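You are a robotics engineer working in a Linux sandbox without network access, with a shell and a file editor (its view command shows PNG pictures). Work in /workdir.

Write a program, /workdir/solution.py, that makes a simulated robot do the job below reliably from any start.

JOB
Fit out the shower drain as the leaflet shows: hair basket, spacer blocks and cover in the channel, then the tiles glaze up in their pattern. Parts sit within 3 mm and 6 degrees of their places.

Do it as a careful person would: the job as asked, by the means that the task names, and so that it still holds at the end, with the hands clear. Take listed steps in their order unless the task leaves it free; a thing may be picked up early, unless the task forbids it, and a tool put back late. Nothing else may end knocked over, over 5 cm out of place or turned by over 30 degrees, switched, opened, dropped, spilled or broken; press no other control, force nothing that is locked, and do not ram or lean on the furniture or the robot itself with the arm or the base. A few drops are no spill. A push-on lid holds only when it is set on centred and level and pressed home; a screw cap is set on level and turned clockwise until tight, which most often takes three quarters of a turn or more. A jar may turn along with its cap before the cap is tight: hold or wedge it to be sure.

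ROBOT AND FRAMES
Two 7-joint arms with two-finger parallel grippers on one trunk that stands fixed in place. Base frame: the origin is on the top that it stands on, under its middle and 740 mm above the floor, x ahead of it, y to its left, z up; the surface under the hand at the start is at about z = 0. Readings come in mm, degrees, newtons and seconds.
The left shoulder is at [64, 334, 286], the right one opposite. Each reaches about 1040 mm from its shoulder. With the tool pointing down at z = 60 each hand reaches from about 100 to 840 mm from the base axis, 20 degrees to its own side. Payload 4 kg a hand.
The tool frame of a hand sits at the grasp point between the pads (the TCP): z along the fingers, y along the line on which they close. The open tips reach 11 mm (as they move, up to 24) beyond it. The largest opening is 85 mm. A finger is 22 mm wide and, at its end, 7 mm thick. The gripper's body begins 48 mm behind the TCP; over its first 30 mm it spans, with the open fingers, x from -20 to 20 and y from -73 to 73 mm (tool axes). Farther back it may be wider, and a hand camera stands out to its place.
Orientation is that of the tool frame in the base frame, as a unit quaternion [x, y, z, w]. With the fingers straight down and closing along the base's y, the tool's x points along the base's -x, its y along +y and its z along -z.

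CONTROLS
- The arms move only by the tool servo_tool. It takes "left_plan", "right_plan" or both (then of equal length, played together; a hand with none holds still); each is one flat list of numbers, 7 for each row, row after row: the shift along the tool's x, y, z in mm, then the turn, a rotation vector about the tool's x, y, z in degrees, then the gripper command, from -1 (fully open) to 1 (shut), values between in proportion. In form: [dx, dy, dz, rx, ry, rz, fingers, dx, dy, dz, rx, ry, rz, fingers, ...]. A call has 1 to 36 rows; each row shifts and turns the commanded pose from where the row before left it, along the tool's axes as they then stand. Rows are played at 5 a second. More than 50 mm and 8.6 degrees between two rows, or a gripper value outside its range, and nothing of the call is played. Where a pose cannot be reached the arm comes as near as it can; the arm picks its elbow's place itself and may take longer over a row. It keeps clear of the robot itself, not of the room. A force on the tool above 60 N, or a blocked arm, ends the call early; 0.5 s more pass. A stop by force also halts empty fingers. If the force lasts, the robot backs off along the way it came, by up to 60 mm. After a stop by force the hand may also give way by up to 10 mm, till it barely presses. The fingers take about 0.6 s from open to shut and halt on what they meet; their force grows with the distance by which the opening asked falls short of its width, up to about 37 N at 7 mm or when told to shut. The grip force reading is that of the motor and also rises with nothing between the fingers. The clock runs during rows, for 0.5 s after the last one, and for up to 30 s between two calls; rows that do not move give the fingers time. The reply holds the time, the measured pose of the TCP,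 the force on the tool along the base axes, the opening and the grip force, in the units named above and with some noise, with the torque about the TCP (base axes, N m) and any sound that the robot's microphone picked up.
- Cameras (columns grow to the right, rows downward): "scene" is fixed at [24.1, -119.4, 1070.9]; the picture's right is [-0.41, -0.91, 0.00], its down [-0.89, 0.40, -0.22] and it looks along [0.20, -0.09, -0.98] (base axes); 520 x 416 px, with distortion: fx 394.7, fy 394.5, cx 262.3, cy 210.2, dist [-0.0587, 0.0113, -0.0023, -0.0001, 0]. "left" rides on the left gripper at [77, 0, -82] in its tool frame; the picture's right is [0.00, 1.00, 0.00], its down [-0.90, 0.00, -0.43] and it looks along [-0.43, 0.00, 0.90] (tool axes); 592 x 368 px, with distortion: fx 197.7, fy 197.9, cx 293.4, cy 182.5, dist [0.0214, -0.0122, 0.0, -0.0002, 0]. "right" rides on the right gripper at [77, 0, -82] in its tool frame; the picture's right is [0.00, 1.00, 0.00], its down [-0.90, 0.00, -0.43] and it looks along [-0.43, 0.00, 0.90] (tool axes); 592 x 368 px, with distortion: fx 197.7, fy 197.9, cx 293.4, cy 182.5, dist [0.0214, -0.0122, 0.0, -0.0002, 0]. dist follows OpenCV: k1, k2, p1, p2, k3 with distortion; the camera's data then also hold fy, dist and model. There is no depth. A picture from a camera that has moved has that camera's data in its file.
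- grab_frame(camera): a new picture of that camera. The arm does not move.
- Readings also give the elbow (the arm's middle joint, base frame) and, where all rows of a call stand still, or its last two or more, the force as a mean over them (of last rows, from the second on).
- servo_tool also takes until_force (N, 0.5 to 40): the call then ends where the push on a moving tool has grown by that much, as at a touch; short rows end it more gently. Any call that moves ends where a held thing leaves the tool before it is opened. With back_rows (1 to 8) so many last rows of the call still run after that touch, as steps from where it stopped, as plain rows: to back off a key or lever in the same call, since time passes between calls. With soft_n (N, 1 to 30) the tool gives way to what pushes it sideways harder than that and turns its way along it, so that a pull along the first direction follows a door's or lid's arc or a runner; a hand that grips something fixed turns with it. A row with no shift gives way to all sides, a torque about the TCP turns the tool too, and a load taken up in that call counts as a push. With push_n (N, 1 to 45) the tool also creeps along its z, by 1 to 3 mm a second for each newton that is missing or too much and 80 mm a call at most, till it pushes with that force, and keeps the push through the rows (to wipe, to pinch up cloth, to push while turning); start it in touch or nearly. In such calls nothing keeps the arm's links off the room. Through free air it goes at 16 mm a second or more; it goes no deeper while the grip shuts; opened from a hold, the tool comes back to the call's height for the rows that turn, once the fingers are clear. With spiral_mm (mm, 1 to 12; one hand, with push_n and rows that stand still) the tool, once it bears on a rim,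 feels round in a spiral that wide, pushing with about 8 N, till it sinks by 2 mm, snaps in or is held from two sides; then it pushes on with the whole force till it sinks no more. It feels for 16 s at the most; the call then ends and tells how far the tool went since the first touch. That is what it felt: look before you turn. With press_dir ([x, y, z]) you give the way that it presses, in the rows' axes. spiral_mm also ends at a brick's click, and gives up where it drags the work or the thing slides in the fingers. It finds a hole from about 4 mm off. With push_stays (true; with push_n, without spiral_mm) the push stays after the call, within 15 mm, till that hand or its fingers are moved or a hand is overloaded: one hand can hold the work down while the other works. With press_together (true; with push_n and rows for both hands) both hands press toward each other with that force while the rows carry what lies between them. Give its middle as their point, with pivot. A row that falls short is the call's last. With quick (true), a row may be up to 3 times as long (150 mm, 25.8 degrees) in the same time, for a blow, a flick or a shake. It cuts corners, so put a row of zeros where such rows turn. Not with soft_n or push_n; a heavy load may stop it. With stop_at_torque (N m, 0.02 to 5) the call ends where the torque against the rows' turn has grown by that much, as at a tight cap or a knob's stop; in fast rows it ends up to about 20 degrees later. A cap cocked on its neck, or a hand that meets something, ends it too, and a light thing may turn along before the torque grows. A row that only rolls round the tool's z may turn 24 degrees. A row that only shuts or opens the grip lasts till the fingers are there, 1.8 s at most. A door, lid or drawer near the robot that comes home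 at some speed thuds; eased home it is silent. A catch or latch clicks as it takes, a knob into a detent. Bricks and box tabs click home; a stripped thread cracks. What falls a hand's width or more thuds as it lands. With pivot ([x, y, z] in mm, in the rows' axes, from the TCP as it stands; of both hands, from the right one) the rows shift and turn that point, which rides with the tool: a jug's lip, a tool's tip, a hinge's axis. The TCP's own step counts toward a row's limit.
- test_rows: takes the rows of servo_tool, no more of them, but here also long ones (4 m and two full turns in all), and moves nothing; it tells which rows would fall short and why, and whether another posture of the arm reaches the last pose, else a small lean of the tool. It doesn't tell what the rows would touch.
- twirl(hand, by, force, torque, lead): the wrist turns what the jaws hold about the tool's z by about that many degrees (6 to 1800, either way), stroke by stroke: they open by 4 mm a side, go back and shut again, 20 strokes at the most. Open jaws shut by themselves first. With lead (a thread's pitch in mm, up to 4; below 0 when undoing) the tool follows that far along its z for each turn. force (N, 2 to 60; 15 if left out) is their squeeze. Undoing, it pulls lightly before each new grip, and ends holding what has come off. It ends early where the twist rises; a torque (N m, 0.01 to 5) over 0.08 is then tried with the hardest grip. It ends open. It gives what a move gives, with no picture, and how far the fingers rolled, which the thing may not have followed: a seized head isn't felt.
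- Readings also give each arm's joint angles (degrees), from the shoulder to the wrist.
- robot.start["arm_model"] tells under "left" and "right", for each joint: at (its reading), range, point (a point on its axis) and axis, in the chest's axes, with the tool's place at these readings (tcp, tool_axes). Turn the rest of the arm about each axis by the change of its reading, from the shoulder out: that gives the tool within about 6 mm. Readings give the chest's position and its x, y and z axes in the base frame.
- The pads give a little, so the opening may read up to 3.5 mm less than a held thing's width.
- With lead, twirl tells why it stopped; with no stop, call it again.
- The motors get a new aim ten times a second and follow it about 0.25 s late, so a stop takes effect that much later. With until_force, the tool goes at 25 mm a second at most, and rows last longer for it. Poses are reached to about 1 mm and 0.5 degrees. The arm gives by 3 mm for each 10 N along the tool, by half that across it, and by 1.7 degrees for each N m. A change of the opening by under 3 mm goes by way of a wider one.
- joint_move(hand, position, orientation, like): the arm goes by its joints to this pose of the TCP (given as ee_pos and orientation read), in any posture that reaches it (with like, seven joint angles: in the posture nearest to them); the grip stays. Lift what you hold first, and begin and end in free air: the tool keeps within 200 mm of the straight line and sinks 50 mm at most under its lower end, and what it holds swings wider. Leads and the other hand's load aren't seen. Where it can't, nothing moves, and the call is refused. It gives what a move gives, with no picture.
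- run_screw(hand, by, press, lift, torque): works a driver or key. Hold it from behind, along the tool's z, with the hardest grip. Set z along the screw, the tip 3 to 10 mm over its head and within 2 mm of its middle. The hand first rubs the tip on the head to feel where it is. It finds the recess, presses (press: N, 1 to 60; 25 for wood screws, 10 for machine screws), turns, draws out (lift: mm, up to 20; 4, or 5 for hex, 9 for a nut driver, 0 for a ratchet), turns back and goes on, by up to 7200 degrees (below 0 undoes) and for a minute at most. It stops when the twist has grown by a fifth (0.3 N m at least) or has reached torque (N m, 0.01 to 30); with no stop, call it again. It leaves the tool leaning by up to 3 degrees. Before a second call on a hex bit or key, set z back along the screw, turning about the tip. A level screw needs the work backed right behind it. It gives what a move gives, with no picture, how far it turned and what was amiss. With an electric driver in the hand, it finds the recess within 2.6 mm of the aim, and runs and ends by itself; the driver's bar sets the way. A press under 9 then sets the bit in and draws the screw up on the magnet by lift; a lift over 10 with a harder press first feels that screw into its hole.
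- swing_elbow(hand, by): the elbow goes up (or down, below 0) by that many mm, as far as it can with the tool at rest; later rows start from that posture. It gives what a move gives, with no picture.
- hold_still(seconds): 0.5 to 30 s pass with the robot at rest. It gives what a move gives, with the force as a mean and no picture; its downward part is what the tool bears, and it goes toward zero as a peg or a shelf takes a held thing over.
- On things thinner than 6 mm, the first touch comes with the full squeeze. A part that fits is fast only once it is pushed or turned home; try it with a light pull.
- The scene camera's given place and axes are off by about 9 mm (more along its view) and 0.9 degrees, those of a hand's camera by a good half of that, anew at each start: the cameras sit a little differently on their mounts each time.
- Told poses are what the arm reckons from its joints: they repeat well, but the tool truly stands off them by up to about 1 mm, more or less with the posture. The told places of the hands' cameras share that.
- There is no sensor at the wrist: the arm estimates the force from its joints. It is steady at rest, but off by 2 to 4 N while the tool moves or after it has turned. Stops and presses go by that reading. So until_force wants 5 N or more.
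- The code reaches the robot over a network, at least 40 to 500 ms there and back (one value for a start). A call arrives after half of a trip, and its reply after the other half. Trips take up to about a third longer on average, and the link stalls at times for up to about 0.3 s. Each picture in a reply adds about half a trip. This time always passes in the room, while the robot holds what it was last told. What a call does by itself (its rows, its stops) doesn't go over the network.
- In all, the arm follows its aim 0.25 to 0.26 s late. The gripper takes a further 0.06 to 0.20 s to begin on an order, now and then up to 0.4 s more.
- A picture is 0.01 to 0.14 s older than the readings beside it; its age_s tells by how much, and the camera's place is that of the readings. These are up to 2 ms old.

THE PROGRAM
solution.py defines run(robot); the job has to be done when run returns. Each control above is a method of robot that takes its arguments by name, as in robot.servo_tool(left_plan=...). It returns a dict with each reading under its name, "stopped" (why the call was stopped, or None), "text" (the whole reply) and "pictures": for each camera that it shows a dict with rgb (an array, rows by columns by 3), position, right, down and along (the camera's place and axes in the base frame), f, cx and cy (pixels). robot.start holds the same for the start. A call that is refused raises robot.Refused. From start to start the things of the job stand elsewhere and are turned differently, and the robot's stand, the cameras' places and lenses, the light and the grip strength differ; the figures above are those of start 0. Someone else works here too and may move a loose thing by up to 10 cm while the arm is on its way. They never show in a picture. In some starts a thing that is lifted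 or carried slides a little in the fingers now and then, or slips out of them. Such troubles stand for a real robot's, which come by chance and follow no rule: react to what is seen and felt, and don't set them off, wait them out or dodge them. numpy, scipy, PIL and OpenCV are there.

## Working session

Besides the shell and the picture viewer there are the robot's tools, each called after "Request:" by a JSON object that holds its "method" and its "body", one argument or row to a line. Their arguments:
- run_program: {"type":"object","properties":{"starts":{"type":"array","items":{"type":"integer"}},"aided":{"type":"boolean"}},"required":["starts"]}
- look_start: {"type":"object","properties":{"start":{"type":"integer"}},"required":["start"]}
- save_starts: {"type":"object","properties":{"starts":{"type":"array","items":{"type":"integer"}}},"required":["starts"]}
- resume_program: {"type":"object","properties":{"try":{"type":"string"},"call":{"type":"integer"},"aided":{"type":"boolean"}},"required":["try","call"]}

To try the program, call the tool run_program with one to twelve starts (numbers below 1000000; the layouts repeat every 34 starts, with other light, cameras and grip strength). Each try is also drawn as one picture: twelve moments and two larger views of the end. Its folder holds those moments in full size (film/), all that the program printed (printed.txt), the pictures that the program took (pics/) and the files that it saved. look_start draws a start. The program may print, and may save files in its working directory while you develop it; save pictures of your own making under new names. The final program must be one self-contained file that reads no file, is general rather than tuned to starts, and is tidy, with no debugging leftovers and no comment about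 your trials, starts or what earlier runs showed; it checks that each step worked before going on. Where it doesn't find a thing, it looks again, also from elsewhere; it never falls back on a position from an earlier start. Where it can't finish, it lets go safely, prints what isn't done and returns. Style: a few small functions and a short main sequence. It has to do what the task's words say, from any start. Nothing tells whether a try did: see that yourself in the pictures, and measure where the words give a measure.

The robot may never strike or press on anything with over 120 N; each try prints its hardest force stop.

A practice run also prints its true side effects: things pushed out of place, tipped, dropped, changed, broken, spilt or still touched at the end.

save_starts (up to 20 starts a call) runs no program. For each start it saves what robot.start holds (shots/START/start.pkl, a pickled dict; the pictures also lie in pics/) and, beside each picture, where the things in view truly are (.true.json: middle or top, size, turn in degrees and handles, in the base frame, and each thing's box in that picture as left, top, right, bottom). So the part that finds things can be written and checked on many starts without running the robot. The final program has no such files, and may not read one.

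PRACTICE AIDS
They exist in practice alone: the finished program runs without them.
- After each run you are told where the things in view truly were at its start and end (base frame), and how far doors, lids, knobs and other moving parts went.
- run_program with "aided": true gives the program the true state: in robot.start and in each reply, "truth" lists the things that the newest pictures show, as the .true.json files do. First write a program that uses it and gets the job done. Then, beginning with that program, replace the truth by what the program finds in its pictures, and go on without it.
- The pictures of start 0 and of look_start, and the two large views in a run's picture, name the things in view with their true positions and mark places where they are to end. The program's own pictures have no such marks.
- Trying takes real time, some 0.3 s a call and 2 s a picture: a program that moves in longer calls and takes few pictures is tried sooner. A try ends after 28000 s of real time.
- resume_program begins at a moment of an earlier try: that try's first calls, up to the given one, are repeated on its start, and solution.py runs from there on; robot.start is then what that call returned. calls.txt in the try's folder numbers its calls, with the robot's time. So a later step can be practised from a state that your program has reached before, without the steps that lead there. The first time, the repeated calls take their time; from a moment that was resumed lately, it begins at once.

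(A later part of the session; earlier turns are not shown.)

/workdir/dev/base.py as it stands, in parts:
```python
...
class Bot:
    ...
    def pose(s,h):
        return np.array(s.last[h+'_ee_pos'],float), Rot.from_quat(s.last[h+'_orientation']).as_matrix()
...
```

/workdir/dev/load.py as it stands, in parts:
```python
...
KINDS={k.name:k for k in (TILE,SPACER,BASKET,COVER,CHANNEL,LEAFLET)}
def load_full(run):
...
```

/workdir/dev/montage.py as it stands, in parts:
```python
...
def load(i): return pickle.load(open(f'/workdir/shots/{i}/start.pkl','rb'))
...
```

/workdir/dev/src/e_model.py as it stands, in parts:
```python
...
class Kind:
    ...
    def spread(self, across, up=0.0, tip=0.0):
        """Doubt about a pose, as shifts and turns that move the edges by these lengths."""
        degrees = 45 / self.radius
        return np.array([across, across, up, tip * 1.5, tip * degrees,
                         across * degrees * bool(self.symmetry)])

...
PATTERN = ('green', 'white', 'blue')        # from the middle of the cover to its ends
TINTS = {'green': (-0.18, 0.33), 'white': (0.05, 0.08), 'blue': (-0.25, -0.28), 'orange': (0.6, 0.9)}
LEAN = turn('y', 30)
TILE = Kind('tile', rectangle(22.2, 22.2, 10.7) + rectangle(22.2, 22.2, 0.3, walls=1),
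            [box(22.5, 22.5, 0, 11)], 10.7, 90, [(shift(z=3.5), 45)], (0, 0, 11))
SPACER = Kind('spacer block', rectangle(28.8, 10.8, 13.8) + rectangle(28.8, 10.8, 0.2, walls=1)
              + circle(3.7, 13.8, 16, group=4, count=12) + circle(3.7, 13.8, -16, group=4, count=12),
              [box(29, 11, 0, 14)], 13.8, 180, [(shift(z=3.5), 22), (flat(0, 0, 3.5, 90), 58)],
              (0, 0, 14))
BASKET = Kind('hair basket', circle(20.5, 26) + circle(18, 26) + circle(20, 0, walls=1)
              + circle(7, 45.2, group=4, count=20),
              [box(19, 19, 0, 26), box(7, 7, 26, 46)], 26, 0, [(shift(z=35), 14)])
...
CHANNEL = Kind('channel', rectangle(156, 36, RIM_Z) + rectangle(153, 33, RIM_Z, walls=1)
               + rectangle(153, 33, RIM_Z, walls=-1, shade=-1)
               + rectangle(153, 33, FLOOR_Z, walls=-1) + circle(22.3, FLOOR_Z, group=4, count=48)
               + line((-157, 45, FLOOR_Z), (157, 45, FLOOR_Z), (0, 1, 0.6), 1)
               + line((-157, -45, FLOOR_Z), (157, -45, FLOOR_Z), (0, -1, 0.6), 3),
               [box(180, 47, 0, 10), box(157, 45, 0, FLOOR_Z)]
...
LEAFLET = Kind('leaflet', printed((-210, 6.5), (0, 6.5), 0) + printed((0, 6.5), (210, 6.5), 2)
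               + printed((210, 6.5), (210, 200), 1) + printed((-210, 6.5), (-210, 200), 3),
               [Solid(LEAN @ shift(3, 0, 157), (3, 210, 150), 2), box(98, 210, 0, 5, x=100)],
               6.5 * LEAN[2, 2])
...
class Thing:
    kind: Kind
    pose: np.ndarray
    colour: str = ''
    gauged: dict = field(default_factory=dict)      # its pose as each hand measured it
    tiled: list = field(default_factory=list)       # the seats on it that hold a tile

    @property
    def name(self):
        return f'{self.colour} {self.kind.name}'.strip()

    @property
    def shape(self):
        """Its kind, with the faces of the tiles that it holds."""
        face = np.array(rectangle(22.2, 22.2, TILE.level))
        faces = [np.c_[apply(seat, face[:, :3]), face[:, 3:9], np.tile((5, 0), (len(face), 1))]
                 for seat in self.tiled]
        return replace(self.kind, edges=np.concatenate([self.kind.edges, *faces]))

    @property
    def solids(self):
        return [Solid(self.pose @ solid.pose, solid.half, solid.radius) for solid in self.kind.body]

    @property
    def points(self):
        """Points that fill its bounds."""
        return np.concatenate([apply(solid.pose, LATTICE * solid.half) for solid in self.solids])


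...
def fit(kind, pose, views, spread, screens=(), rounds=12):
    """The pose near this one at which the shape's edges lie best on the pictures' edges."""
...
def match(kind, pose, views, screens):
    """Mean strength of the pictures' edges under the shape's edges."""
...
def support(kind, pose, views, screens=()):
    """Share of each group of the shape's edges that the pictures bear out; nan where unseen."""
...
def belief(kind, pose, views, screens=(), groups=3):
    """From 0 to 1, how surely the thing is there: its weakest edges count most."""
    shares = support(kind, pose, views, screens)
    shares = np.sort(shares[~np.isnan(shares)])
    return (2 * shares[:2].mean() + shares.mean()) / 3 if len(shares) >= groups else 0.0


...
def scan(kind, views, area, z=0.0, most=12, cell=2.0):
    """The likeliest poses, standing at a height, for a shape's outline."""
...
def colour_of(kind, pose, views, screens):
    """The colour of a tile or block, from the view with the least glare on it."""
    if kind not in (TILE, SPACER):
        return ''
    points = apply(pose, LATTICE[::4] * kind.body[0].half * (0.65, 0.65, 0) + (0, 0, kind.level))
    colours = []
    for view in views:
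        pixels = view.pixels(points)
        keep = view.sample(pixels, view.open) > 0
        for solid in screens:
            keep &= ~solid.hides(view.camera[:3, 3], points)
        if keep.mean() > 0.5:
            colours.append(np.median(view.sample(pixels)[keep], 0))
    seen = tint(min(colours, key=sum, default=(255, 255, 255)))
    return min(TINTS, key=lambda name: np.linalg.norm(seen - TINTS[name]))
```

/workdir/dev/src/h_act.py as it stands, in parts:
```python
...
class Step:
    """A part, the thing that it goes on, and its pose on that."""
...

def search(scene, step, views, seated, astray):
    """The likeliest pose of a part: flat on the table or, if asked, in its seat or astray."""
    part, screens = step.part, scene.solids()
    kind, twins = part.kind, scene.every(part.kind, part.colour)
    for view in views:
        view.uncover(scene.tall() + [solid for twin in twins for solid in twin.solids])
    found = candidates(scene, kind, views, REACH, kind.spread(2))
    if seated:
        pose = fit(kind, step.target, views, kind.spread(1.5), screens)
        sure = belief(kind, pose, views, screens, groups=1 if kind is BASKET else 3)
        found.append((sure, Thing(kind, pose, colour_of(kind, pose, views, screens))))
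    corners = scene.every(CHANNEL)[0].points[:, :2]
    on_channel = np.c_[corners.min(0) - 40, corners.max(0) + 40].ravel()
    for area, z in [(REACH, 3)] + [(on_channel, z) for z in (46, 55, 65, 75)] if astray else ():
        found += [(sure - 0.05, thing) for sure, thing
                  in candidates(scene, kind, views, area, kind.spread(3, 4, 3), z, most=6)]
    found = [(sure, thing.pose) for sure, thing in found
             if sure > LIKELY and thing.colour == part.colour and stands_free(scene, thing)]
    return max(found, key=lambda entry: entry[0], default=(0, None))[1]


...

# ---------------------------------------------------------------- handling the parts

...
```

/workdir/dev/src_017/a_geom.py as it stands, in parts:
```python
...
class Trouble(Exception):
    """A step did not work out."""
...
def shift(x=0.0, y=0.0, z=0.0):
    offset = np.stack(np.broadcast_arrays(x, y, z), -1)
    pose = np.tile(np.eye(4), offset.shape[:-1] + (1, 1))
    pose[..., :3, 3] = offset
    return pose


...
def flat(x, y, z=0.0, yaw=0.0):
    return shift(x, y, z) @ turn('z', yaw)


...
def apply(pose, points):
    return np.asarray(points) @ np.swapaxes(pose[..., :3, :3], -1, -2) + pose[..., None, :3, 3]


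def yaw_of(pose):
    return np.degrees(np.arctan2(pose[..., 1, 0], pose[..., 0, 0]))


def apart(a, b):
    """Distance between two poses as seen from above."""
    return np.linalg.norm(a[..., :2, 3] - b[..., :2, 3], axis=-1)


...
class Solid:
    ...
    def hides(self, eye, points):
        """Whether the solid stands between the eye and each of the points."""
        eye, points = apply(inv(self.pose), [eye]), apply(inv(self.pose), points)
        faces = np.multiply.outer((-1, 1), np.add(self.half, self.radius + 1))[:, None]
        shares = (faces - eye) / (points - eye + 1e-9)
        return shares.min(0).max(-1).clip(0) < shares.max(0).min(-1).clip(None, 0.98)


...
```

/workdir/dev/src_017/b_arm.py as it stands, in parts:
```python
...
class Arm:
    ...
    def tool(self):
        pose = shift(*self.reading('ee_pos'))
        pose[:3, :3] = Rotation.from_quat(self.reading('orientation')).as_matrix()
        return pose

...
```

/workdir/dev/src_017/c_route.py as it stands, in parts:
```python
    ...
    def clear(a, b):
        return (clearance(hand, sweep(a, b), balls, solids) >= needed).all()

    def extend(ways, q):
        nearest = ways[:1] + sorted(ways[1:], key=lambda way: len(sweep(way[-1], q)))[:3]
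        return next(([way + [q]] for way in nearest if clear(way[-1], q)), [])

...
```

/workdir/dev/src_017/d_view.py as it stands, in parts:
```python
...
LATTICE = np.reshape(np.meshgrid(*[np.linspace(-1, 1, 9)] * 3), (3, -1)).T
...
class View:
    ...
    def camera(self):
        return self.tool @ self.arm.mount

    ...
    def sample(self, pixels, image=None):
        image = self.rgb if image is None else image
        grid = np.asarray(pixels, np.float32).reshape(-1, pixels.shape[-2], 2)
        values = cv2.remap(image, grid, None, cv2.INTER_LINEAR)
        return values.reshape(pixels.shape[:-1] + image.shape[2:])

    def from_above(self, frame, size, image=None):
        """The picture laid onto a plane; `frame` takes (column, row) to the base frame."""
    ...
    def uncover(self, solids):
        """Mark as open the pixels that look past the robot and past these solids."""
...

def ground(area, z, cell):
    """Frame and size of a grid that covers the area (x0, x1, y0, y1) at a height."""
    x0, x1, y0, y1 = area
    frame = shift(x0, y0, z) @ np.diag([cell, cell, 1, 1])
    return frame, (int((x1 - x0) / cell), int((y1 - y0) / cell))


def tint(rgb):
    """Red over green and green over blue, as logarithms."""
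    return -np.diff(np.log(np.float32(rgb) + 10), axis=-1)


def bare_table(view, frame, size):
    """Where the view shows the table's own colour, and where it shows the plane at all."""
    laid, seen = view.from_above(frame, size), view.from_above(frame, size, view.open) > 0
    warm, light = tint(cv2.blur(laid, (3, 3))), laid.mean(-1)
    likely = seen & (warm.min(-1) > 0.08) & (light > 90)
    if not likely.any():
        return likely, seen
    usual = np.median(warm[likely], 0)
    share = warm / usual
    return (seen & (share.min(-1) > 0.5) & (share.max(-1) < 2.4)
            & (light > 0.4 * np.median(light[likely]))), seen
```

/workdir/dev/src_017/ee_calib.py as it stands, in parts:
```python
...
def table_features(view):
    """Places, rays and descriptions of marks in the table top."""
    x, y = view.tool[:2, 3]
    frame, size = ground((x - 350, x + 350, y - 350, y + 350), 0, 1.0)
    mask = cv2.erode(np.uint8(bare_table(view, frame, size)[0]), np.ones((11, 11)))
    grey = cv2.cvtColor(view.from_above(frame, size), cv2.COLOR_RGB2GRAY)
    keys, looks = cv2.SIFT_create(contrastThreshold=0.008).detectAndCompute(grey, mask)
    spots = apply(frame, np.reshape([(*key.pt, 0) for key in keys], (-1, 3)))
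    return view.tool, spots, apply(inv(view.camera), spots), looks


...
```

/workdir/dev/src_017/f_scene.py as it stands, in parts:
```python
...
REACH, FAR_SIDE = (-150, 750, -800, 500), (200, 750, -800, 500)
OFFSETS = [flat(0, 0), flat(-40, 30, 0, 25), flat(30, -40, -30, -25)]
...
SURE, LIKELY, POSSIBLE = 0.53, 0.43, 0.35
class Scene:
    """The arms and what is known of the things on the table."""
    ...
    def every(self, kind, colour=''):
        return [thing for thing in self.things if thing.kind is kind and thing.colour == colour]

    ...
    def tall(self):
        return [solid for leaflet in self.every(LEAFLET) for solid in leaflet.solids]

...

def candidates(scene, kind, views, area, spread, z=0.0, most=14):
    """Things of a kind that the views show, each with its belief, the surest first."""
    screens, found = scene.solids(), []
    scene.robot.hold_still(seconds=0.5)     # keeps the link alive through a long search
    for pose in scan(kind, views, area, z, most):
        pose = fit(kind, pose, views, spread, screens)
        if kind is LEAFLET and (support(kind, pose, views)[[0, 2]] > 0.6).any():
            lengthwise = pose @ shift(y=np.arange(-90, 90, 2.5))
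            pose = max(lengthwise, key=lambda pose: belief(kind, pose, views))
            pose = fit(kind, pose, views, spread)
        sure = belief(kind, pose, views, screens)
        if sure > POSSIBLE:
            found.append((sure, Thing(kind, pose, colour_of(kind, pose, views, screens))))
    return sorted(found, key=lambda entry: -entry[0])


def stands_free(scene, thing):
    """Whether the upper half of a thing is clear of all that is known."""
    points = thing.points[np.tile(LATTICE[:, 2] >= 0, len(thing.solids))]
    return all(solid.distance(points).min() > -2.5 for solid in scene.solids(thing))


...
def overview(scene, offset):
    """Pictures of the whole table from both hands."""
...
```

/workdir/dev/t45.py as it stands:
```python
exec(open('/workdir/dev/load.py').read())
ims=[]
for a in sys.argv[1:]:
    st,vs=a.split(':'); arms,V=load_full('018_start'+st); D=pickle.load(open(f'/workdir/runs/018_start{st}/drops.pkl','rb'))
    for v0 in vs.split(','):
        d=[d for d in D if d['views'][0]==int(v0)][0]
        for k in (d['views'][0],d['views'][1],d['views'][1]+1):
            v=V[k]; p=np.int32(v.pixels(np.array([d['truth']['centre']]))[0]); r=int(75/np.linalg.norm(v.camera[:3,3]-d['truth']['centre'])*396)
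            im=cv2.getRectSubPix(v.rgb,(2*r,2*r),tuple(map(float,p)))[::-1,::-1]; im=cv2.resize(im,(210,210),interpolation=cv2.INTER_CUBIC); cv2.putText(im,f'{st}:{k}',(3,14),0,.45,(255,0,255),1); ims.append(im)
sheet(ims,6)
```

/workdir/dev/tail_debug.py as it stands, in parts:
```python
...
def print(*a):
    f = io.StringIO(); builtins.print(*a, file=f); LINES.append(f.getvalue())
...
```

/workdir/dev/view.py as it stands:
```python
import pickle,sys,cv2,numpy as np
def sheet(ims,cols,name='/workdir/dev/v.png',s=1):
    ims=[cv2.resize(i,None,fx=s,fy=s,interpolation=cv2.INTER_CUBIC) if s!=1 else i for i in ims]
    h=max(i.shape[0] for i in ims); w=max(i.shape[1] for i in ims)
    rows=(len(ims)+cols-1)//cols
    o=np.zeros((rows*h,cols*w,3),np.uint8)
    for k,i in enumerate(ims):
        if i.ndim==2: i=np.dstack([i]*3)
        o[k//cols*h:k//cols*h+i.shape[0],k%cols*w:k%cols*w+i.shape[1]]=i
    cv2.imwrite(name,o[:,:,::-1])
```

```bash
cd /workdir; ls runs | tail -50 | tr '\n' ' '; timeout 550 python3 dev/t46.py 018_start213 018_start611 018_start633 017_start102 017_start175 017_start1001 017_start1112 2>&1 | cut -c1-140
```

```text
012_start50 012_start86 013_start213 014_start213 015_start102 015_start175 015_start316 015_start403 015_start433 015_start480 015_start50 015_start530 015_start570 015_start611 015_start633 015_start659 016_start102 016_start175 016_start316 016_start403 016_start433 016_start480 016_start50 016_start530 016_start570 016_start611 016_start633 016_start659 017_start1001 017_start102 017_start1038 017_start1075 017_start1112 017_start1149 017_start1186 017_start1223 017_start175 017_start316 017_start50 017_start530 018_start213 018_start249 018_start286 018_start403 018_start433 018_start480 018_start570 018_start611 018_start633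 018_start659 018_start213
  white [234. 222. 201.] [0.05 0.09] table [0.21 0.36]
  white [245. 237. 223.] [0.03 0.06] table [0.18 0.33]
  back  [213. 180. 131.] [0.16 0.3 ] table [0.17 0.32] belief 0.82 0.91
  back  [174. 136.  96.] [0.23 0.32] table [0.18 0.32] belief 0.76 0.79
  back  [224. 190. 139.] [0.16 0.29] table [0.17 0.32] belief 0.83 0.81
  back  [247. 220. 178.] [0.11 0.2 ] table [0.2  0.35] belief 0.83 0.86
018_start611
  white [219. 205. 180.] [0.06 0.12] table [0.2  0.35]
  white [212. 200. 185.] [0.06 0.07] table [0.22 0.35]
  back  [198. 171. 133.] [0.14 0.24] table [0.22 0.36] belief 0.77 0.90
  back  [196. 164. 117.] [0.17 0.31] table [0.18 0.35] belief 0.89 0.90
018_start633
  white [211. 196. 182.] [0.07 0.07] table [0.25 0.32]
  white [208. 202. 190.] [0.03 0.06] table [0.21 0.31]
  back  [196. 172. 136.] [0.12 0.22] table [0.22 0.32] belief 0.84 0.90
  back  [201. 172. 132.] [0.15 0.25] table [0.23 0.33] belief 0.93 0.91
017_start102
  white [228. 221. 194.] [0.03 0.12] table [0.18 0.41]
  white [227. 225. 199.] [0.01 0.12] table [0.17 0.39]
017_start175
  white [208. 192. 172.] [0.08 0.1 ] table [0.26 0.35]
  white [234. 220. 204.] [0.06 0.07] table [0.24 0.32]
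017_start1001
  white [203. 191. 173.] [0.06 0.09] table [0.27 0.38]
  white [206. 194. 178.] [0.06 0.08] table [0.24 0.37]
017_start1112
  white [234. 230. 218.] [0.02 0.05] table [0.18 0.33]
  white [215. 209. 193.] [0.03 0.08] table [0.17 0.33]
```

```bash
cd /workdir; cat > dev/t47.py <<'EOF'
exec(open('/workdir/dev/load.py').read())
def table_tint(view):
    tints = tint(view.rgb[::8, ::8]).reshape(-1, 2)
    return np.median(tints[tints.min(1) > 0.08], 0)
def tints(kind,pose,views,screens=()):
    points = apply(pose, LATTICE[::4] * kind.body[0].half * (0.65, 0.65, 0) + (0, 0, kind.level)); o=[]
    for view in views:
        pixels = view.pixels(points); keep = view.sample(pixels, view.open) > 0
        for solid in screens: keep &= ~solid.hides(view.camera[:3, 3], points)
        if keep.mean() > 0.5:
            c=np.median(view.sample(pixels)[keep], 0)
            o.append((c,tint(c)-table_tint(view),table_tint(view)))
    return o
R={}
for run in sys.argv[1:]:
    arms,V=load_full(run); things=V[12].entry['things']
    for k,c,p in things:
        if c:
            sc=[s for kk,cc,pp in things if pp is not p for s in Thing(KINDS[kk],pp).solids]
            o=tints(KINDS[k],p,V[:11],sc); R.setdefault(c,[]).append(min(o,key=lambda e:e[0].sum())[1])
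            if c=='white': R.setdefault('white any',[]).extend(e[1] for e in o)
    R.setdefault('table',[]).extend(table_tint(v) for v in V[:11]); R.setdefault('table late',[]).extend(table_tint(v) for v in V[11::3])
    if run.startswith('018'):
      for d in pickle.load(open(f'/workdir/runs/{run}/drops.pkl','rb')):
        t=d['truth']
        if d['kind']=='tile' and t and t['tilt'] in (0,180) and (t['tilt'] or d['colour']=='white'):
            vs=V[d['views'][0]:d['views'][1]]; best=max((fit(TILE,flat(*t['centre'][:2],0,y),vs,TILE.spread(1.5)) for y in (t['yaw'],-t['yaw'])),key=lambda p:belief(TILE,p,vs))
            near=V[d['views'][1]:d['views'][2]]
            print(run,t['tilt'],[round(float(e[1].sum()),2) for e in sorted(tints(TILE,best,vs+near),key=lambda e:e[0].sum())])
for c,v in R.items():
    v=np.array(v); print(c,len(v),np.median(v,0),v.min(0),v.max(0),'sum',np.percentile(v.sum(1),[0,5,50,95,100]))
EOF
(timeout 570 python3 dev/t47.py $(cd runs; ls -d 018_*) > /tmp/a.txt 2>&1 &  timeout 570 python3 dev/t47.py $(cd runs; ls -d 017_*) > /tmp/b.txt 2>&1; wait); cat /tmp/a.txt /tmp/b.txt
```

```text
018_start213 180 [-0.01, -0.1, -0.12, -0.17, -0.18, -0.19]
018_start213 180 [0.07, -0.0, -0.08, -0.07, -0.09, -0.08]
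018_start213 0 [-0.25, -0.33, -0.31, -0.38, -0.35, -0.37]
018_start213 180 [-0.06, -0.13, -0.18, -0.16, -0.17, -0.25]
018_start213 180 [-0.18, -0.22, -0.17, -0.19, -0.24, -0.26]
018_start611 180 [-0.17, -0.16, -0.15, -0.13, -0.2, -0.15]
018_start611 180 [-0.01, -0.09, -0.12, -0.11, -0.13, -0.09]
018_start633 180 [-0.18, -0.15, -0.17, -0.17, -0.18, -0.15]
018_start633 180 [-0.12, -0.18, -0.2, -0.18, -0.18, -0.16]
orange 20 [0.46 0.73] [0.24 0.59] [0.61 0.81] sum [0.96 0.97 1.16 1.38 1.4 ]
green 20 [-0.46  0.14] [-0.52  0.07] [-0.36  0.19] sum [-0.39 -0.37 -0.32 -0.26 -0.26]
white 20 [-0.15 -0.19] [-0.18 -0.25] [-0.12 -0.15] sum [-0.41 -0.39 -0.34 -0.29 -0.27]
white any 132 [-0.17 -0.2 ] [-0.23 -0.26] [-0.12 -0.13] sum [-0.48 -0.42 -0.36 -0.32 -0.27]
blue 20 [-0.58 -0.67] [-0.73 -0.76] [-0.47 -0.6 ] sum [-1.49 -1.48 -1.24 -1.11 -1.07]
table 110 [0.2  0.26] [0.15 0.21] [0.24 0.33] sum [0.39 0.41 0.46 0.52 0.54]
table late 152 [0.2  0.29] [0.16 0.21] [0.26 0.36] sum [0.39 0.42 0.49 0.56 0.62]
orange 23 [0.45 0.71] [0.29 0.52] [0.64 0.86] sum [0.86 0.95 1.17 1.35 1.5 ]
green 24 [-0.46  0.16] [-0.54  0.11] [-0.38  0.28] sum [-0.42 -0.41 -0.3  -0.18 -0.17]
white 24 [-0.15 -0.2 ] [-0.2  -0.25] [-0.11 -0.09] sum [-0.42 -0.4  -0.35 -0.22 -0.22]
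white any 155 [-0.16 -0.21] [-0.24 -0.34] [-0.11 -0.09] sum [-0.57 -0.46 -0.37 -0.28 -0.22]
blue 24 [-0.58 -0.65] [-0.76 -0.76] [-0.4  -0.55] sum [-1.53 -1.46 -1.23 -1.06 -0.95]
table 132 [0.2  0.26] [0.16 0.17] [0.27 0.35] sum [0.35 0.39 0.46 0.54 0.58]
table late 357 [0.2 0.3] [0.13 0.2 ] [0.29 0.4 ] sum [0.38 0.41 0.5  0.6  0.66]
```

```bash
cd /workdir; python3 - <<'EOF'
s=open('dev/t47.py').read()
s=s.replace('''def table_tint(view):
    tints = tint(view.rgb[::8, ::8]).reshape(-1, 2)
    return np.median(tints[tints.min(1) > 0.08], 0)
''','''def table_tint(view,pose):
    x,y=pose[:2,3]; frame,size=ground((x-110,x+110,y-110,y+110),0,4)
    return np.median(tint(view.from_above(frame,size)[bare_table(view,frame,size)[0]]),0)
''').replace("tint(c)-table_tint(view),table_tint(view)","tint(c)-table_tint(view,pose)")
s=s.replace("    R.setdefault('table',[]).extend(table_tint(v) for v in V[:11]); R.setdefault('table late',[]).extend(table_tint(v) for v in V[11::3])\n","")
open('dev/t47.py','w').write(s)
EOF
(timeout 570 python3 dev/t47.py $(cd runs; ls -d 018_*) > /tmp/a.txt 2>&1 &  timeout 570 python3 dev/t47.py $(cd runs; ls -d 017_*) > /tmp/b.txt 2>&1; wait); cat /tmp/a.txt /tmp/b.txt
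```

```text
018_start213 180 [-0.05, -0.15, -0.13, -0.16, -0.15, -0.22]
018_start213 180 [0.02, -0.05, -0.11, -0.1, -0.13, -0.21]
018_start213 0 [-0.35, -0.43, -0.44, -0.41, -0.41, -0.47]
018_start213 180 [-0.06, -0.12, -0.17, -0.19, -0.16, -0.25]
018_start213 180 [-0.18, -0.24, -0.21, -0.24, -0.29, -0.25]
018_start611 180 [-0.21, -0.2, -0.21, -0.18, -0.21, -0.19]
018_start611 180 [-0.05, -0.1, -0.12, -0.13, -0.15, -0.13]
018_start633 180 [-0.2, -0.2, -0.21, -0.18, -0.22, -0.2]
018_start633 180 [-0.17, -0.21, -0.29, -0.24, -0.21, -0.22]
orange 20 [0.43 0.67] [0.28 0.49] [0.53 0.75] sum [0.9  0.92 1.09 1.21 1.23]
green 20 [-0.45  0.08] [-0.53  0.03] [-0.34  0.1 ] sum [-0.44 -0.44 -0.36 -0.31 -0.3 ]
white 20 [-0.17 -0.25] [-0.21 -0.29] [-0.12 -0.21] sum [-0.5  -0.48 -0.42 -0.35 -0.35]
white any 132 [-0.16 -0.26] [-0.21 -0.38] [-0.12 -0.21] sum [-0.58 -0.47 -0.42 -0.36 -0.35]
blue 20 [-0.57 -0.72] [-0.73 -0.8 ] [-0.47 -0.62] sum [-1.53 -1.52 -1.29 -1.11 -1.11]
orange 23 [0.43 0.62] [0.32 0.49] [0.56 0.75] sum [0.84 0.87 1.04 1.29 1.31]
green 24 [-0.5   0.08] [-0.6   0.06] [-0.35  0.13] sum [-0.52 -0.51 -0.4  -0.3  -0.29]
white 24 [-0.16 -0.26] [-0.24 -0.3 ] [-0.14 -0.22] sum [-0.51 -0.5  -0.43 -0.38 -0.38]
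white any 155 [-0.16 -0.26] [-0.24 -0.36] [-0.13 -0.21] sum [-0.59 -0.51 -0.43 -0.37 -0.34]
blue 24 [-0.6  -0.74] [-0.81 -0.86] [-0.39 -0.56] sum [-1.67 -1.54 -1.35 -1.07 -0.95]
```

```bash
cd /workdir; cp -r dev/src dev/src_018; python3 - <<'EOF'
import re
def sub(path, old, new):
    s=open(path).read(); assert s.count(old)==1,(path,old,s.count(old)); open(path,'w').write(s.replace(old,new))
sub('dev/src/d_view.py','''def ground(area, z, cell):''','''def area_round(pose, reach):
    return np.add.outer(pose[:2, 3], (-reach, reach)).ravel()


def ground(area, z, cell):''')
sub('dev/src/d_view.py','''    """Where the view shows the table's own colour, and where it shows the plane at all."""''','''    """Where the view shows the table's own colour, and the tint of that."""''')
sub('dev/src/d_view.py','''    if not likely.any():
        return likely, seen
    usual = np.median(warm[likely], 0)
    share = warm / usual
    return (seen & (share.min(-1) > 0.5) & (share.max(-1) < 2.4)
            & (light > 0.4 * np.median(light[likely]))), seen''','''    if not likely.any():
        return likely, 0
    usual = np.median(warm[likely], 0)
    share = warm / usual
    return (seen & (share.min(-1) > 0.5) & (share.max(-1) < 2.4)
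            & (light > 0.4 * np.median(light[likely]))), usual''')
sub('dev/src/ee_calib.py','''    x, y = view.tool[:2, 3]
    frame, size = ground((x - 350, x + 350, y - 350, y + 350), 0, 1.0)''','''    frame, size = ground(area_round(view.tool, 350), 0, 1.0)''')
sub('dev/src/e_model.py','''TINTS = {'green': (-0.18, 0.33), 'white': (0.05, 0.08), 'blue': (-0.25, -0.28), 'orange': (0.6, 0.9)}
''','''BARE = 'bare'                               # the back of a tile
TINTS = {'green': (-0.47, 0.08), 'white': (-0.16, -0.26), 'blue': (-0.58, -0.73),
         'orange': (0.43, 0.65), BARE: (-0.05, -0.09)}      # against the table's
''')
sub('dev/src/e_model.py','''            colours.append(np.median(view.sample(pixels)[keep], 0))
    seen = tint(min(colours, key=sum, default=(255, 255, 255)))
    return''','''            colours.append((np.median(view.sample(pixels)[keep], 0), view))
    if not colours:
        return ''
    colour, view = min(colours, key=lambda entry: entry[0].sum())
    seen = tint(colour) - bare_table(view, *ground(area_round(pose, 130), 0, 4))[1]
    return''')
sub('dev/src/e_model.py','''    colour: str = ''
''','''    colour: str = ''
    upturned: bool = False
''')
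s=open('dev/src/h_act.py').read()
a=s.index('def search(scene'); b=s.index('# ---------------------------------------------------------------- handling the parts')
s=s[:a]+'''def could_be(scene, thing, part):
    return (thing.colour == part.colour or thing.colour == BARE and part.kind is TILE
            ) and stands_free(scene, thing)


def sightings(scene, step, views, area):
    """Poses at which the views may show a lost part: on the table, astray or in its seat."""
    part, kind = step.part, step.part.kind
    twins = [solid for twin in scene.every(kind, part.colour) for solid in twin.solids]
    for view in views:
        view.uncover(scene.tall() + twins)
    found = candidates(scene, kind, views, area, kind.spread(2))
    corners = scene.every(CHANNEL)[0].points[:, :2]
    on_channel = np.c_[corners.min(0) - 30, corners.max(0) + 30].ravel()
    for place, z in [(area, 6)] + [(on_channel, z) for z in (46, 55, 65, 75)]:
        found += candidates(scene, kind, views, place, kind.spread(3, 4, 3), z, most=5)
    found.append(rated(scene, kind, step.target, views, kind.spread(1.5)))
    return [thing.pose for sure, thing in sorted(found, key=lambda entry: -entry[0])
            if sure > POSSIBLE and could_be(scene, thing, part)]


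def confirm(scene, part, pose, views):
    """Look closely whether a part is at a pose; if so, note how it lies."""
    kind = part.kind
    close = look_round(scene, apply(pose, [(0, 0, kind.level)])[0], 3, (90, 140))
    sure, thing = rated(scene, kind, pose, close + views, kind.spread(2, 3, 2.5))
    if abs(thing.pose[2, 3]) < 2.5 and thing.pose[2, 2] > np.cos(np.radians(5)):
        level = flat(*thing.pose[:2, 3], 0, yaw_of(thing.pose))
        sure, thing = rated(scene, kind, level, close + views, kind.spread(1))
    sure = min(sure, belief(kind, thing.pose, close, scene.solids(), groups=1))
    if sure > LIKELY and could_be(scene, thing, part):
        part.pose, part.upturned = thing.pose, thing.colour == BARE
        return True
    return False


def searches(scene, part):
    """Pictures and the area to search in them: round the last known place, then everywhere."""
    views = look_round(scene, (*part.pose[:2, 3], 30), 3, (170, 250))
    yield views, area_round(part.pose, 230)
    for offset in OFFSETS[:2]:
        yield views + overview(scene, offset), REACH


def find_again(scene, step):
    """Find a part that was moved, slipped out or did not go where it should."""
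    part, refuted = step.part, []
    part.gauged.clear()
    scene.things.remove(part)
    for views, area in searches(scene, part):
        poses = sightings(scene, step, views, area)
        ...


'''+s[b:]
open('dev/src/h_act.py','w').write(s)
sub('dev/src/f_scene.py','''def candidates(scene, kind, views, area, spread, z=0.0, most=14):
    """Things of a kind that the views show, each with its belief, the surest first."""
    screens, found = scene.solids(), []
    scene.robot.hold_still(seconds=0.5)     # keeps the link alive through a long search
    for pose in scan(kind, views, area, z, most):
        pose = fit(kind, pose, views, spread, screens)
        if kind is LEAFLET and (support(kind, pose, views)[[0, 2]] > 0.6).any():
            lengthwise = pose @ shift(y=np.arange(-90, 90, 2.5))
            pose = max(lengthwise, key=lambda pose: belief(kind, pose, views))
            pose = fit(kind, pose, views, spread)
        sure = belief(kind, pose, views, screens)
        if sure > POSSIBLE:
            found.append((sure, Thing(kind, pose, colour_of(kind, pose, views, screens))))
    return sorted(found, key=lambda entry: -entry[0])
''','''def rated(scene, kind, pose, views, spread):
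    """The belief in a thing of a kind near a pose, and that thing."""
    screens = scene.solids()
    pose = fit(kind, pose, views, spread, screens)
    if kind is LEAFLET and (support(kind, pose, views)[[0, 2]] > 0.6).any():
        lengthwise = pose @ shift(y=np.arange(-90, 90, 2.5))
        pose = max(lengthwise, key=lambda pose: belief(kind, pose, views))
        pose = fit(kind, pose, views, spread)
    return (belief(kind, pose, views, screens),
            Thing(kind, pose, colour_of(kind, pose, views, screens)))


def candidates(scene, kind, views, area, spread, z=0.0, most=14):
    """Things of a kind that the views may show, each with its belief, the surest first."""
    scene.robot.hold_still(seconds=0.5)     # keeps the link alive through a long search
    found = [rated(scene, kind, pose, views, spread) for pose in scan(kind, views, area, z, most)]
    return sorted(found, key=lambda entry: -entry[0])
''')
EOF
cat > dev/t48.py <<'EOF'
# offline test of the lost-part finder on the forced drops
exec(open('/workdir/dev/load.py').read())
class Dummy:
    def hold_still(self,**k): pass
def tilt(p): return np.degrees(np.arccos(min(1,p[2,2])))
def mid(kind,p): return apply(p,[(0,0,{TILE:5.5,SPACER:7,BASKET:23}[kind])])[0]
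_rated=rated
def rated(*a):
    r=_rated(*a); r[1].pose=r[1].pose.copy(); SURE_[id(r[1].pose)]=(r[0],r[1].colour,r[1]); return r
SURE_={}
for st in sys.argv[1:]:
    run='018_start'+st; arms,V=load_full(run)
    for d in pickle.load(open(f'/workdir/runs/{run}/drops.pkl','rb')):
        t=d['truth']; kind=KINDS[d['kind']]
        sc=Scene.__new__(Scene); sc.robot=Dummy(); sc.things=[Thing(KINDS[k],p,c) for k,c,p in d['others']]
        part=Thing(kind,flat(*d['stop'],100),d['colour']); ch=sc.every(CHANNEL)[0]
        step=Step(part,ch,{TILE:shift(24.5,0,64),SPACER:flat(110,0,46,90),BASKET:shift(z=12)}[kind])
        a,b,c=d['views']; t0=time.time(); poses=sightings(sc,step,V[a:b],area_round(part.pose,230)); t1=time.time()
        look_round=lambda *x: V[b:c]
        print(st,a,part.name,'true',t['centre'],t['tilt'],'%.0fs'%(t1-t0),' '.join('[%.2f %s e%.0f t%.0f]'%(*SURE_[id(p)][:2],np.linalg.norm(mid(kind,p)-t['centre']),tilt(p)) for p in poses[:5]))
        for p in poses[:3]:
            ok=confirm(sc,part,p,V[a:b]); print('     ',ok,ok and (mid(kind,part.pose)-t['centre'],'tilt %.1f'%tilt(part.pose),part.upturned),'%.2f'%list(SURE_.values())[-1][0],flush=True)
            if ok: break
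EOF
export OMP_NUM_THREADS=1; (timeout 570 python3 dev/t48.py 213 249 286 403 433 > /tmp/a.txt 2>&1 &  timeout 570 python3 dev/t48.py 480 570 611 633 659 > /tmp/b.txt 2>&1; wait); cat /tmp/a.txt /tmp/b.txt
```

```text
213 52 green tile true [388.0, -406.0, 6.0] 180 3s [0.85 bare e2 t3] [0.82 bare e1 t0] [0.59 bare e171 t4] [0.38 bare e141 t4]
      True (array([-0.35,  0.18, -0.5 ]), 'tilt 0.0', True) 0.88
213 60 green tile true [126.0, -321.0, 6.0] 180 3s [0.76 bare e1 t0] [0.76 bare e1 t3]
      True (array([ 0.92, -0.21, -0.5 ]), 'tilt 0.0', True) 0.79
213 68 white tile true [214.0, -285.0, 6.0] 0 2s [0.87 white e1 t0] [0.86 white e1 t4] [0.63 white e154 t0] [0.46 white e191 t8] [0.45 white e129 t5]
      True (array([-0.14, -0.36, -0.5 ]), 'tilt 0.0', False) 0.91
213 76 white tile true [367.0, -200.0, 12.0] 163 2s [0.68 bare e3 t3] [0.52 white e219 t0] [0.50 white e139 t8] [0.50 white e177 t10] [0.44 white e217 t9]
      True (array([-0.3 , -0.19, -0.74]), 'tilt 16.2', True) 0.77
213 84 blue tile true [446.0, -495.0, 6.0] 180 2s [0.84 bare e1 t2] [0.83 bare e1 t0] [0.49 bare e237 t3] [0.48 bare e239 t12] [0.46 bare e207 t11]
      True (array([ 0.1 ,  0.49, -0.5 ]), 'tilt 0.0', True) 0.85
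213 92 blue tile true [202.0, -571.0, 6.0] 180 2s [0.83 bare e1 t0] [0.82 bare e2 t9] [0.44 bare e305 t2]
      True (array([ 0.38, -0.27,  1.07]), 'tilt 6.3', True) 0.82
249 13 hair basket true [435.0, -406.0, 21.0] 90 1s 
249 21 orange spacer block true [401.0, -488.0, 15.0] 178 3s [0.75 orange e1 t4] [0.64 orange e8 t0]
      True (array([ 0.12,  1.02, -0.86]), 'tilt 3.6', False) 0.75
249 29 orange spacer block true [281.0, -262.0, 63.0] 21 4s [0.84 orange e1 t17] [0.83 orange e2 t20] [0.83 orange e2 t20] [0.83 orange e3 t20]
      True (array([-0.11, -0.43, -0.27]), 'tilt 20.9', False) 0.81
286 13 hair basket true [141.0, -228.0, 20.0] 90 2s [0.35  e199 t3]
      False False 0.21
286 21 orange spacer block true [193.0, -316.0, 53.0] 180 3s [0.86 orange e1 t0] [0.85 orange e1 t0] [0.84 orange e0 t1] [0.84 orange e0 t1]
      True (array([0.06, 0.05, 0.94]), 'tilt 0.2', False) 0.87
403 13 hair basket true [274.0, -48.0, 23.0] 0 1s [0.86  e2 t1] [0.85  e0 t0]
      True (array([-0.09,  0.27,  0.  ]), 'tilt 0.0', False) 0.84
403 21 hair basket true [286.0, -381.0, 53.0] 76 1s [0.37  e185 t0]
      False False 0.20
403 36 orange spacer block true [429.0, -473.0, 15.0] 7 3s [0.80 orange e1 t7] [0.65 orange e9 t0]
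      True (array([ 0.28, -0.66, -0.22]), 'tilt 7.3', False) 0.84
403 44 orange spacer block true [191.0, -16.0, 7.0] 0 3s [0.78 orange e2 t4] [0.76 orange e1 t0]
      True (array([-0.03, -0.41,  0.  ]), 'tilt 0.0', False) 0.80
403 52 orange spacer block true [191.0, -16.0, 7.0] 0 3s 
433 13 hair basket true [125.0, -426.0, 23.0] 0 2s [0.72  e3 t1] [0.69  e1 t0]
      True (array([ 0.39, -0.74,  0.  ]), 'tilt 0.0', False) 0.78
433 21 hair basket true [357.0, -359.0, 29.0] 39 1s [0.42  e6 t21]
      False False 0.57
433 33 orange spacer block true [410.0, -508.0, 15.0] 178 3s [0.75 orange e2 t3] [0.65 orange e9 t0]
      True (array([ 0.78, -1.16,  0.5 ]), 'tilt 2.2', False) 0.83
433 41 orange spacer block true [292.0, -291.0, 53.0] 0 4s [0.89 orange e1 t4] [0.87 orange e1 t4] [0.87 orange e2 t4] [0.85 orange e1 t4]
      True (array([-0.54,  0.31,  0.01]), 'tilt 1.4', False) 0.89
480 13 hair basket true [285.0, -223.0, 23.0] 0 2s [0.52  e244 t5] [0.40  e390 t2] [0.40  e334 t1] [0.39  e238 t3]
      False False 0.51
      False False 0.36
      False False 0.30
480 26 orange spacer block true [395.0, -640.0, 7.0] 180 3s [0.68 orange e1 t5] [0.67 orange e1 t0]
      True (array([-0.39, -0.26,  0.  ]), 'tilt 0.0', False) 0.65
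480 34 orange spacer block true [307.0, -385.0, 63.0] 20 3s [0.86 orange e0 t19] [0.86 orange e1 t20] [0.85 orange e1 t19] [0.84 orange e1 t20]
      True (array([ 0.17, -0.54,  0.31]), 'tilt 20.0', False) 0.83
570 19 orange spacer block true [152.0, -600.0, 7.0] 180 3s [0.84 orange e1 t1] [0.82 orange e1 t0]
      True (array([-0.18,  0.67,  0.  ]), 'tilt 0.0', False) 0.84
570 27 orange spacer block true [259.0, -429.0, 70.0] 0 4s [0.80 orange e1 t1] [0.79 orange e1 t1] [0.79 orange e1 t1] [0.79 orange e1 t1]
      True (array([-0.28, -0.49,  0.25]), 'tilt 1.1', False) 0.79
611 50 green tile true [302.0, -343.0, 73.0] 2 2s [0.68 green e2 t1] [0.68 green e2 t3] [0.68 green e1 t1]
      True (array([0.21, 0.02, 0.79]), 'tilt 1.2', False) 0.70
611 58 green tile true [306.0, -293.0, 79.0] 12 2s [0.67 green e2 t5] [0.66 green e1 t5]
      True (array([-0.68, -1.27,  0.85]), 'tilt 11.1', False) 0.67
611 66 white tile true [268.0, -136.0, 6.0] 180 2s [0.78 bare e2 t1] [0.78 bare e2 t0] [0.61 white e273 t0] [0.52 bare e367 t5] [0.39 bare e355 t4]
      True (array([-0.46, -1.31, -0.5 ]), 'tilt 0.0', True) 0.83
611 74 blue tile true [374.0, -413.0, 6.0] 180 2s [0.89 bare e1 t0] [0.88 bare e2 t9]
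      True (array([ 0.59, -0.13, -0.5 ]), 'tilt 0.0', True) 0.91
633 60 green tile true [475.0, -79.0, 11.0] 15 2s [0.62 green e1 t5] [0.60 bare e366 t8] [0.55 bare e425 t3] [0.50 bare e404 t5]
      True (array([ 0.67,  0.75, -1.08]), 'tilt 0.7', False) 0.64
633 68 green tile true [375.0, -114.0, 6.0] 180 2s [0.87 bare e4 t6] [0.84 bare e1 t0]
      True (array([ 0.25,  0.86, -0.5 ]), 'tilt 0.0', True) 0.88
633 76 white tile true [235.0, -423.0, 13.0] 162 2s [0.39 white e87 t7] [0.39 white e87 t7] [0.38 white e135 t9] [0.37 white e135 t9] [0.37 white e84 t10]
      False False 0.33
      False False 0.33
      False False 0.38
633 84 white tile true [316.0, -333.0, 74.0] 3 2s [0.82 white e1 t4] [0.82 white e1 t5] [0.81 white e1 t4]
      True (array([-0.08,  0.27,  0.36]), 'tilt 3.9', False) 0.84
633 92 blue tile true [376.0, -16.0, 6.0] 0 2s [0.86 bare e387 t0] [0.78 blue e0 t5] [0.78 blue e1 t0] [0.61 bare e371 t1] [0.60 bare e410 t1]
      False False 0.59
      True (array([-0.09, -0.32, -0.5 ]), 'tilt 0.0', False) 0.79
633 100 blue tile true [432.0, -281.0, 6.0] 180 2s [0.94 bare e1 t0] [0.93 bare e3 t2]
      True (array([-0.08,  0.84, -0.5 ]), 'tilt 0.0', True) 0.94
659 13 hair basket true [298.0, -482.0, 42.0] 153 2s 
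659 21 orange spacer block true [302.0, -612.0, 62.0] 19 3s [0.85 orange e1 t17] [0.84 orange e1 t18] [0.83 orange e1 t18] [0.37 orange e25 t5]
      True (array([ 0.11, -0.36, -0.09]), 'tilt 18.1', False) 0.88
659 29 orange spacer block true [416.0, -467.0, 14.0] 0 3s [0.87 orange e0 t1] [0.83 orange e7 t0]
      True (array([ 0.01, -0.03,  0.43]), 'tilt 0.5', False) 0.87
```

```bash
cd /workdir; python3 dev/t45.py 633:76,60 213:76,92; ls -la dev/v.png
```

```text
-rw-r--r-- 1 agent agent 760937 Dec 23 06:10 dev/v.png
```

View /workdir/dev/v.png

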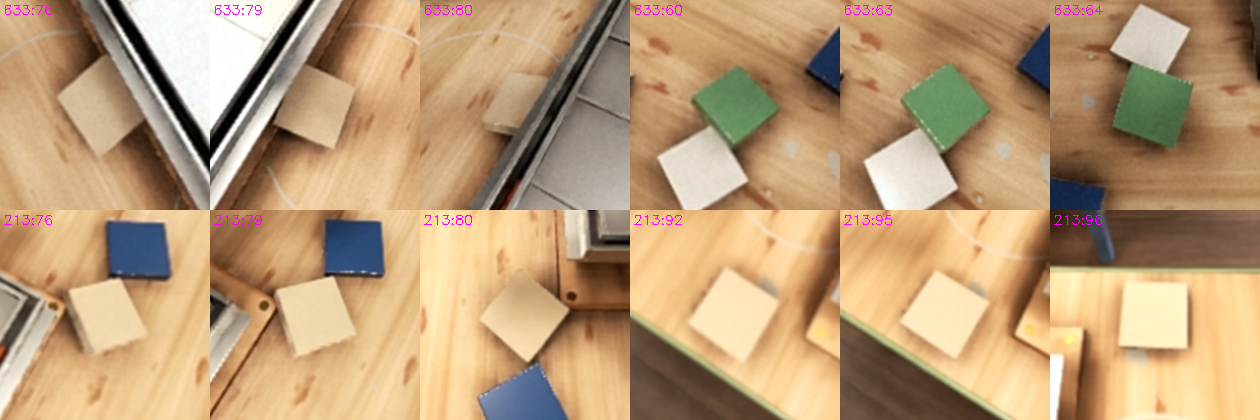

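```bash
cd /workdir; python3 - <<'EOF'
def sub(path, old, new):
    s=open(path).read(); assert s.count(old)==1,(path,old,s.count(old)); open(path,'w').write(s.replace(old,new))
s=open('dev/src/h_act.py').read()
a=s.index('def could_be(scene'); b=s.index('# ---------------------------------------------------------------- handling the parts')
s=s[:a]+'''def could_be(scene, thing, part):
    colours = (part.colour, BARE) if part.kind is TILE else (part.colour,)
    return thing.colour in colours and stands_free(scene, thing)


def sightings(scene, step, views, area):
    """Poses at which the views may show a lost part: on the table, astray or in its seat."""
    part, kind = step.part, step.part.kind
    twins = [solid for twin in scene.every(kind, part.colour) for solid in twin.solids]
    for view in views:
        view.uncover(scene.tall() + twins)
    found = candidates(scene, kind, views, area, kind.spread(2))
    corners = scene.every(CHANNEL)[0].points[:, :2]
    on_channel = np.c_[corners.min(0) - 30, corners.max(0) + 30].ravel()
    for place, z in [(area, 6)] + [(on_channel, z) for z in (46, 55, 65, 75)]:
        found += candidates(scene, kind, views, place, kind.spread(3, 4, 3), z, most=5)
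    found.append(rated(scene, kind, step.target, views, kind.spread(1.5)))
    poses = []
    for sure, thing in sorted(found, key=lambda entry: -entry[0]):
        if (sure > POSSIBLE and all(apart(thing.pose, pose) > 15 for pose in poses)
                and could_be(scene, thing, part)):
            poses.append(thing.pose)
    return poses


def confirm(scene, part, pose, views):
    """Look closely whether a part lies near a pose; if so, note just how it lies."""
    kind, screens = part.kind, scene.solids()
    close = look_round(scene, apply(pose, [(0, 0, kind.level)])[0], 3, (90, 140))
    views = close + views[:3]
    free = fit(kind, pose, views, kind.spread(2, 4, 6), screens)
    poses = [fit(kind, flat(*free[:2, 3], 0, yaw_of(free)), views, kind.spread(1.5), screens),
             fit(kind, free, views, kind.spread(1, 2, 2), screens)]
    matches = [match(kind, pose, views, screens) for pose in poses]
    pose = poses[matches[0] < 0.97 * matches[1]]
    thing = Thing(kind, pose, colour_of(kind, pose, views, screens))
    sure = min(belief(kind, pose, views, screens), belief(kind, pose, close, screens, groups=1))
    if sure > SURE and could_be(scene, thing, part):
        part.pose, part.upturned = pose, thing.colour == BARE
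        return True
    return False


def searches(scene, part):
    """Pictures and the area to search in them: round the last known place, then everywhere."""
    views = look_round(scene, (*part.pose[:2, 3], 30), 3, (170, 250))
    yield views, area_round(part.pose, 230)
    for offset in OFFSETS[:2]:
        yield views + overview(scene, offset), REACH


def find_again(scene, step):
    """Find a part that was moved, slipped out or did not go where it should."""
    part = step.part
    part.gauged.clear()
    scene.things.remove(part)
    found = any(confirm(scene, part, pose, views) for views, area in searches(scene, part)
                for pose in sightings(scene, step, views, area)[:3])
    scene.things.append(part)
    if not found:
        raise Trouble(f'the {part.name} is nowhere to be seen')


'''+s[b:]
open('dev/src/h_act.py','w').write(s)
s=open('dev/t48.py').read()
s=s.replace("SURE_={}","SURE_={}\n_m=match;_b=belief;MM=[];BB=[]\ndef match(*a): MM.append(_m(*a)); return MM[-1]\ndef belief(*a,**k): BB.append(_b(*a,**k)); return BB[-1]")
s=s.replace("'%.2f'%list(SURE_.values())[-1][0]","'ratio %.3f'%(MM[-2]/MM[-1]),np.array(BB[-2:])")
open('dev/t48.py','w').write(s)
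EOF
export OMP_NUM_THREADS=1; (timeout 570 python3 dev/t48.py 213 249 286 403 433 > /tmp/a.txt 2>&1 &  timeout 570 python3 dev/t48.py 480 570 611 633 659 > /tmp/b.txt 2>&1; wait); cat /tmp/a.txt /tmp/b.txt | sed 's/ [0-9]*s \[.*//' | awk '/^[0-9]/{printf "\n%s",$0;next}{printf " %s",$0}' | sed 's/  */ /g; s/array//g; s/orange spacer block/spacer/; s/true \[[^,]*, [^,]*,/z/'
```

```text
213 52 green tile z 6.0] 180 Traceback (most recent call last): File "/workdir/dev/t48.py", line 25, in <module> ok=confirm(sc,part,p,V[a:b]); print(' ',ok,ok and (mid(kind,part.pose)-t['centre'],'tilt %.1f'%tilt(part.pose),part.upturned),'ratio %.3f'%(MM[-2]/MM[-1]),np.(BB[-2:]),flush=True) File "<string>", line 1185, in confirm TypeError: list indices must be integers or slices, not numpy.bool
480 13 hair basket z 23.0] 0 Traceback (most recent call last): File "/workdir/dev/t48.py", line 25, in <module> ok=confirm(sc,part,p,V[a:b]); print(' ',ok,ok and (mid(kind,part.pose)-t['centre'],'tilt %.1f'%tilt(part.pose),part.upturned),'ratio %.3f'%(MM[-2]/MM[-1]),np.(BB[-2:]),flush=True) File "<string>", line 1185, in confirm TypeError: list indices must be integers or slices, not numpy.bool
```

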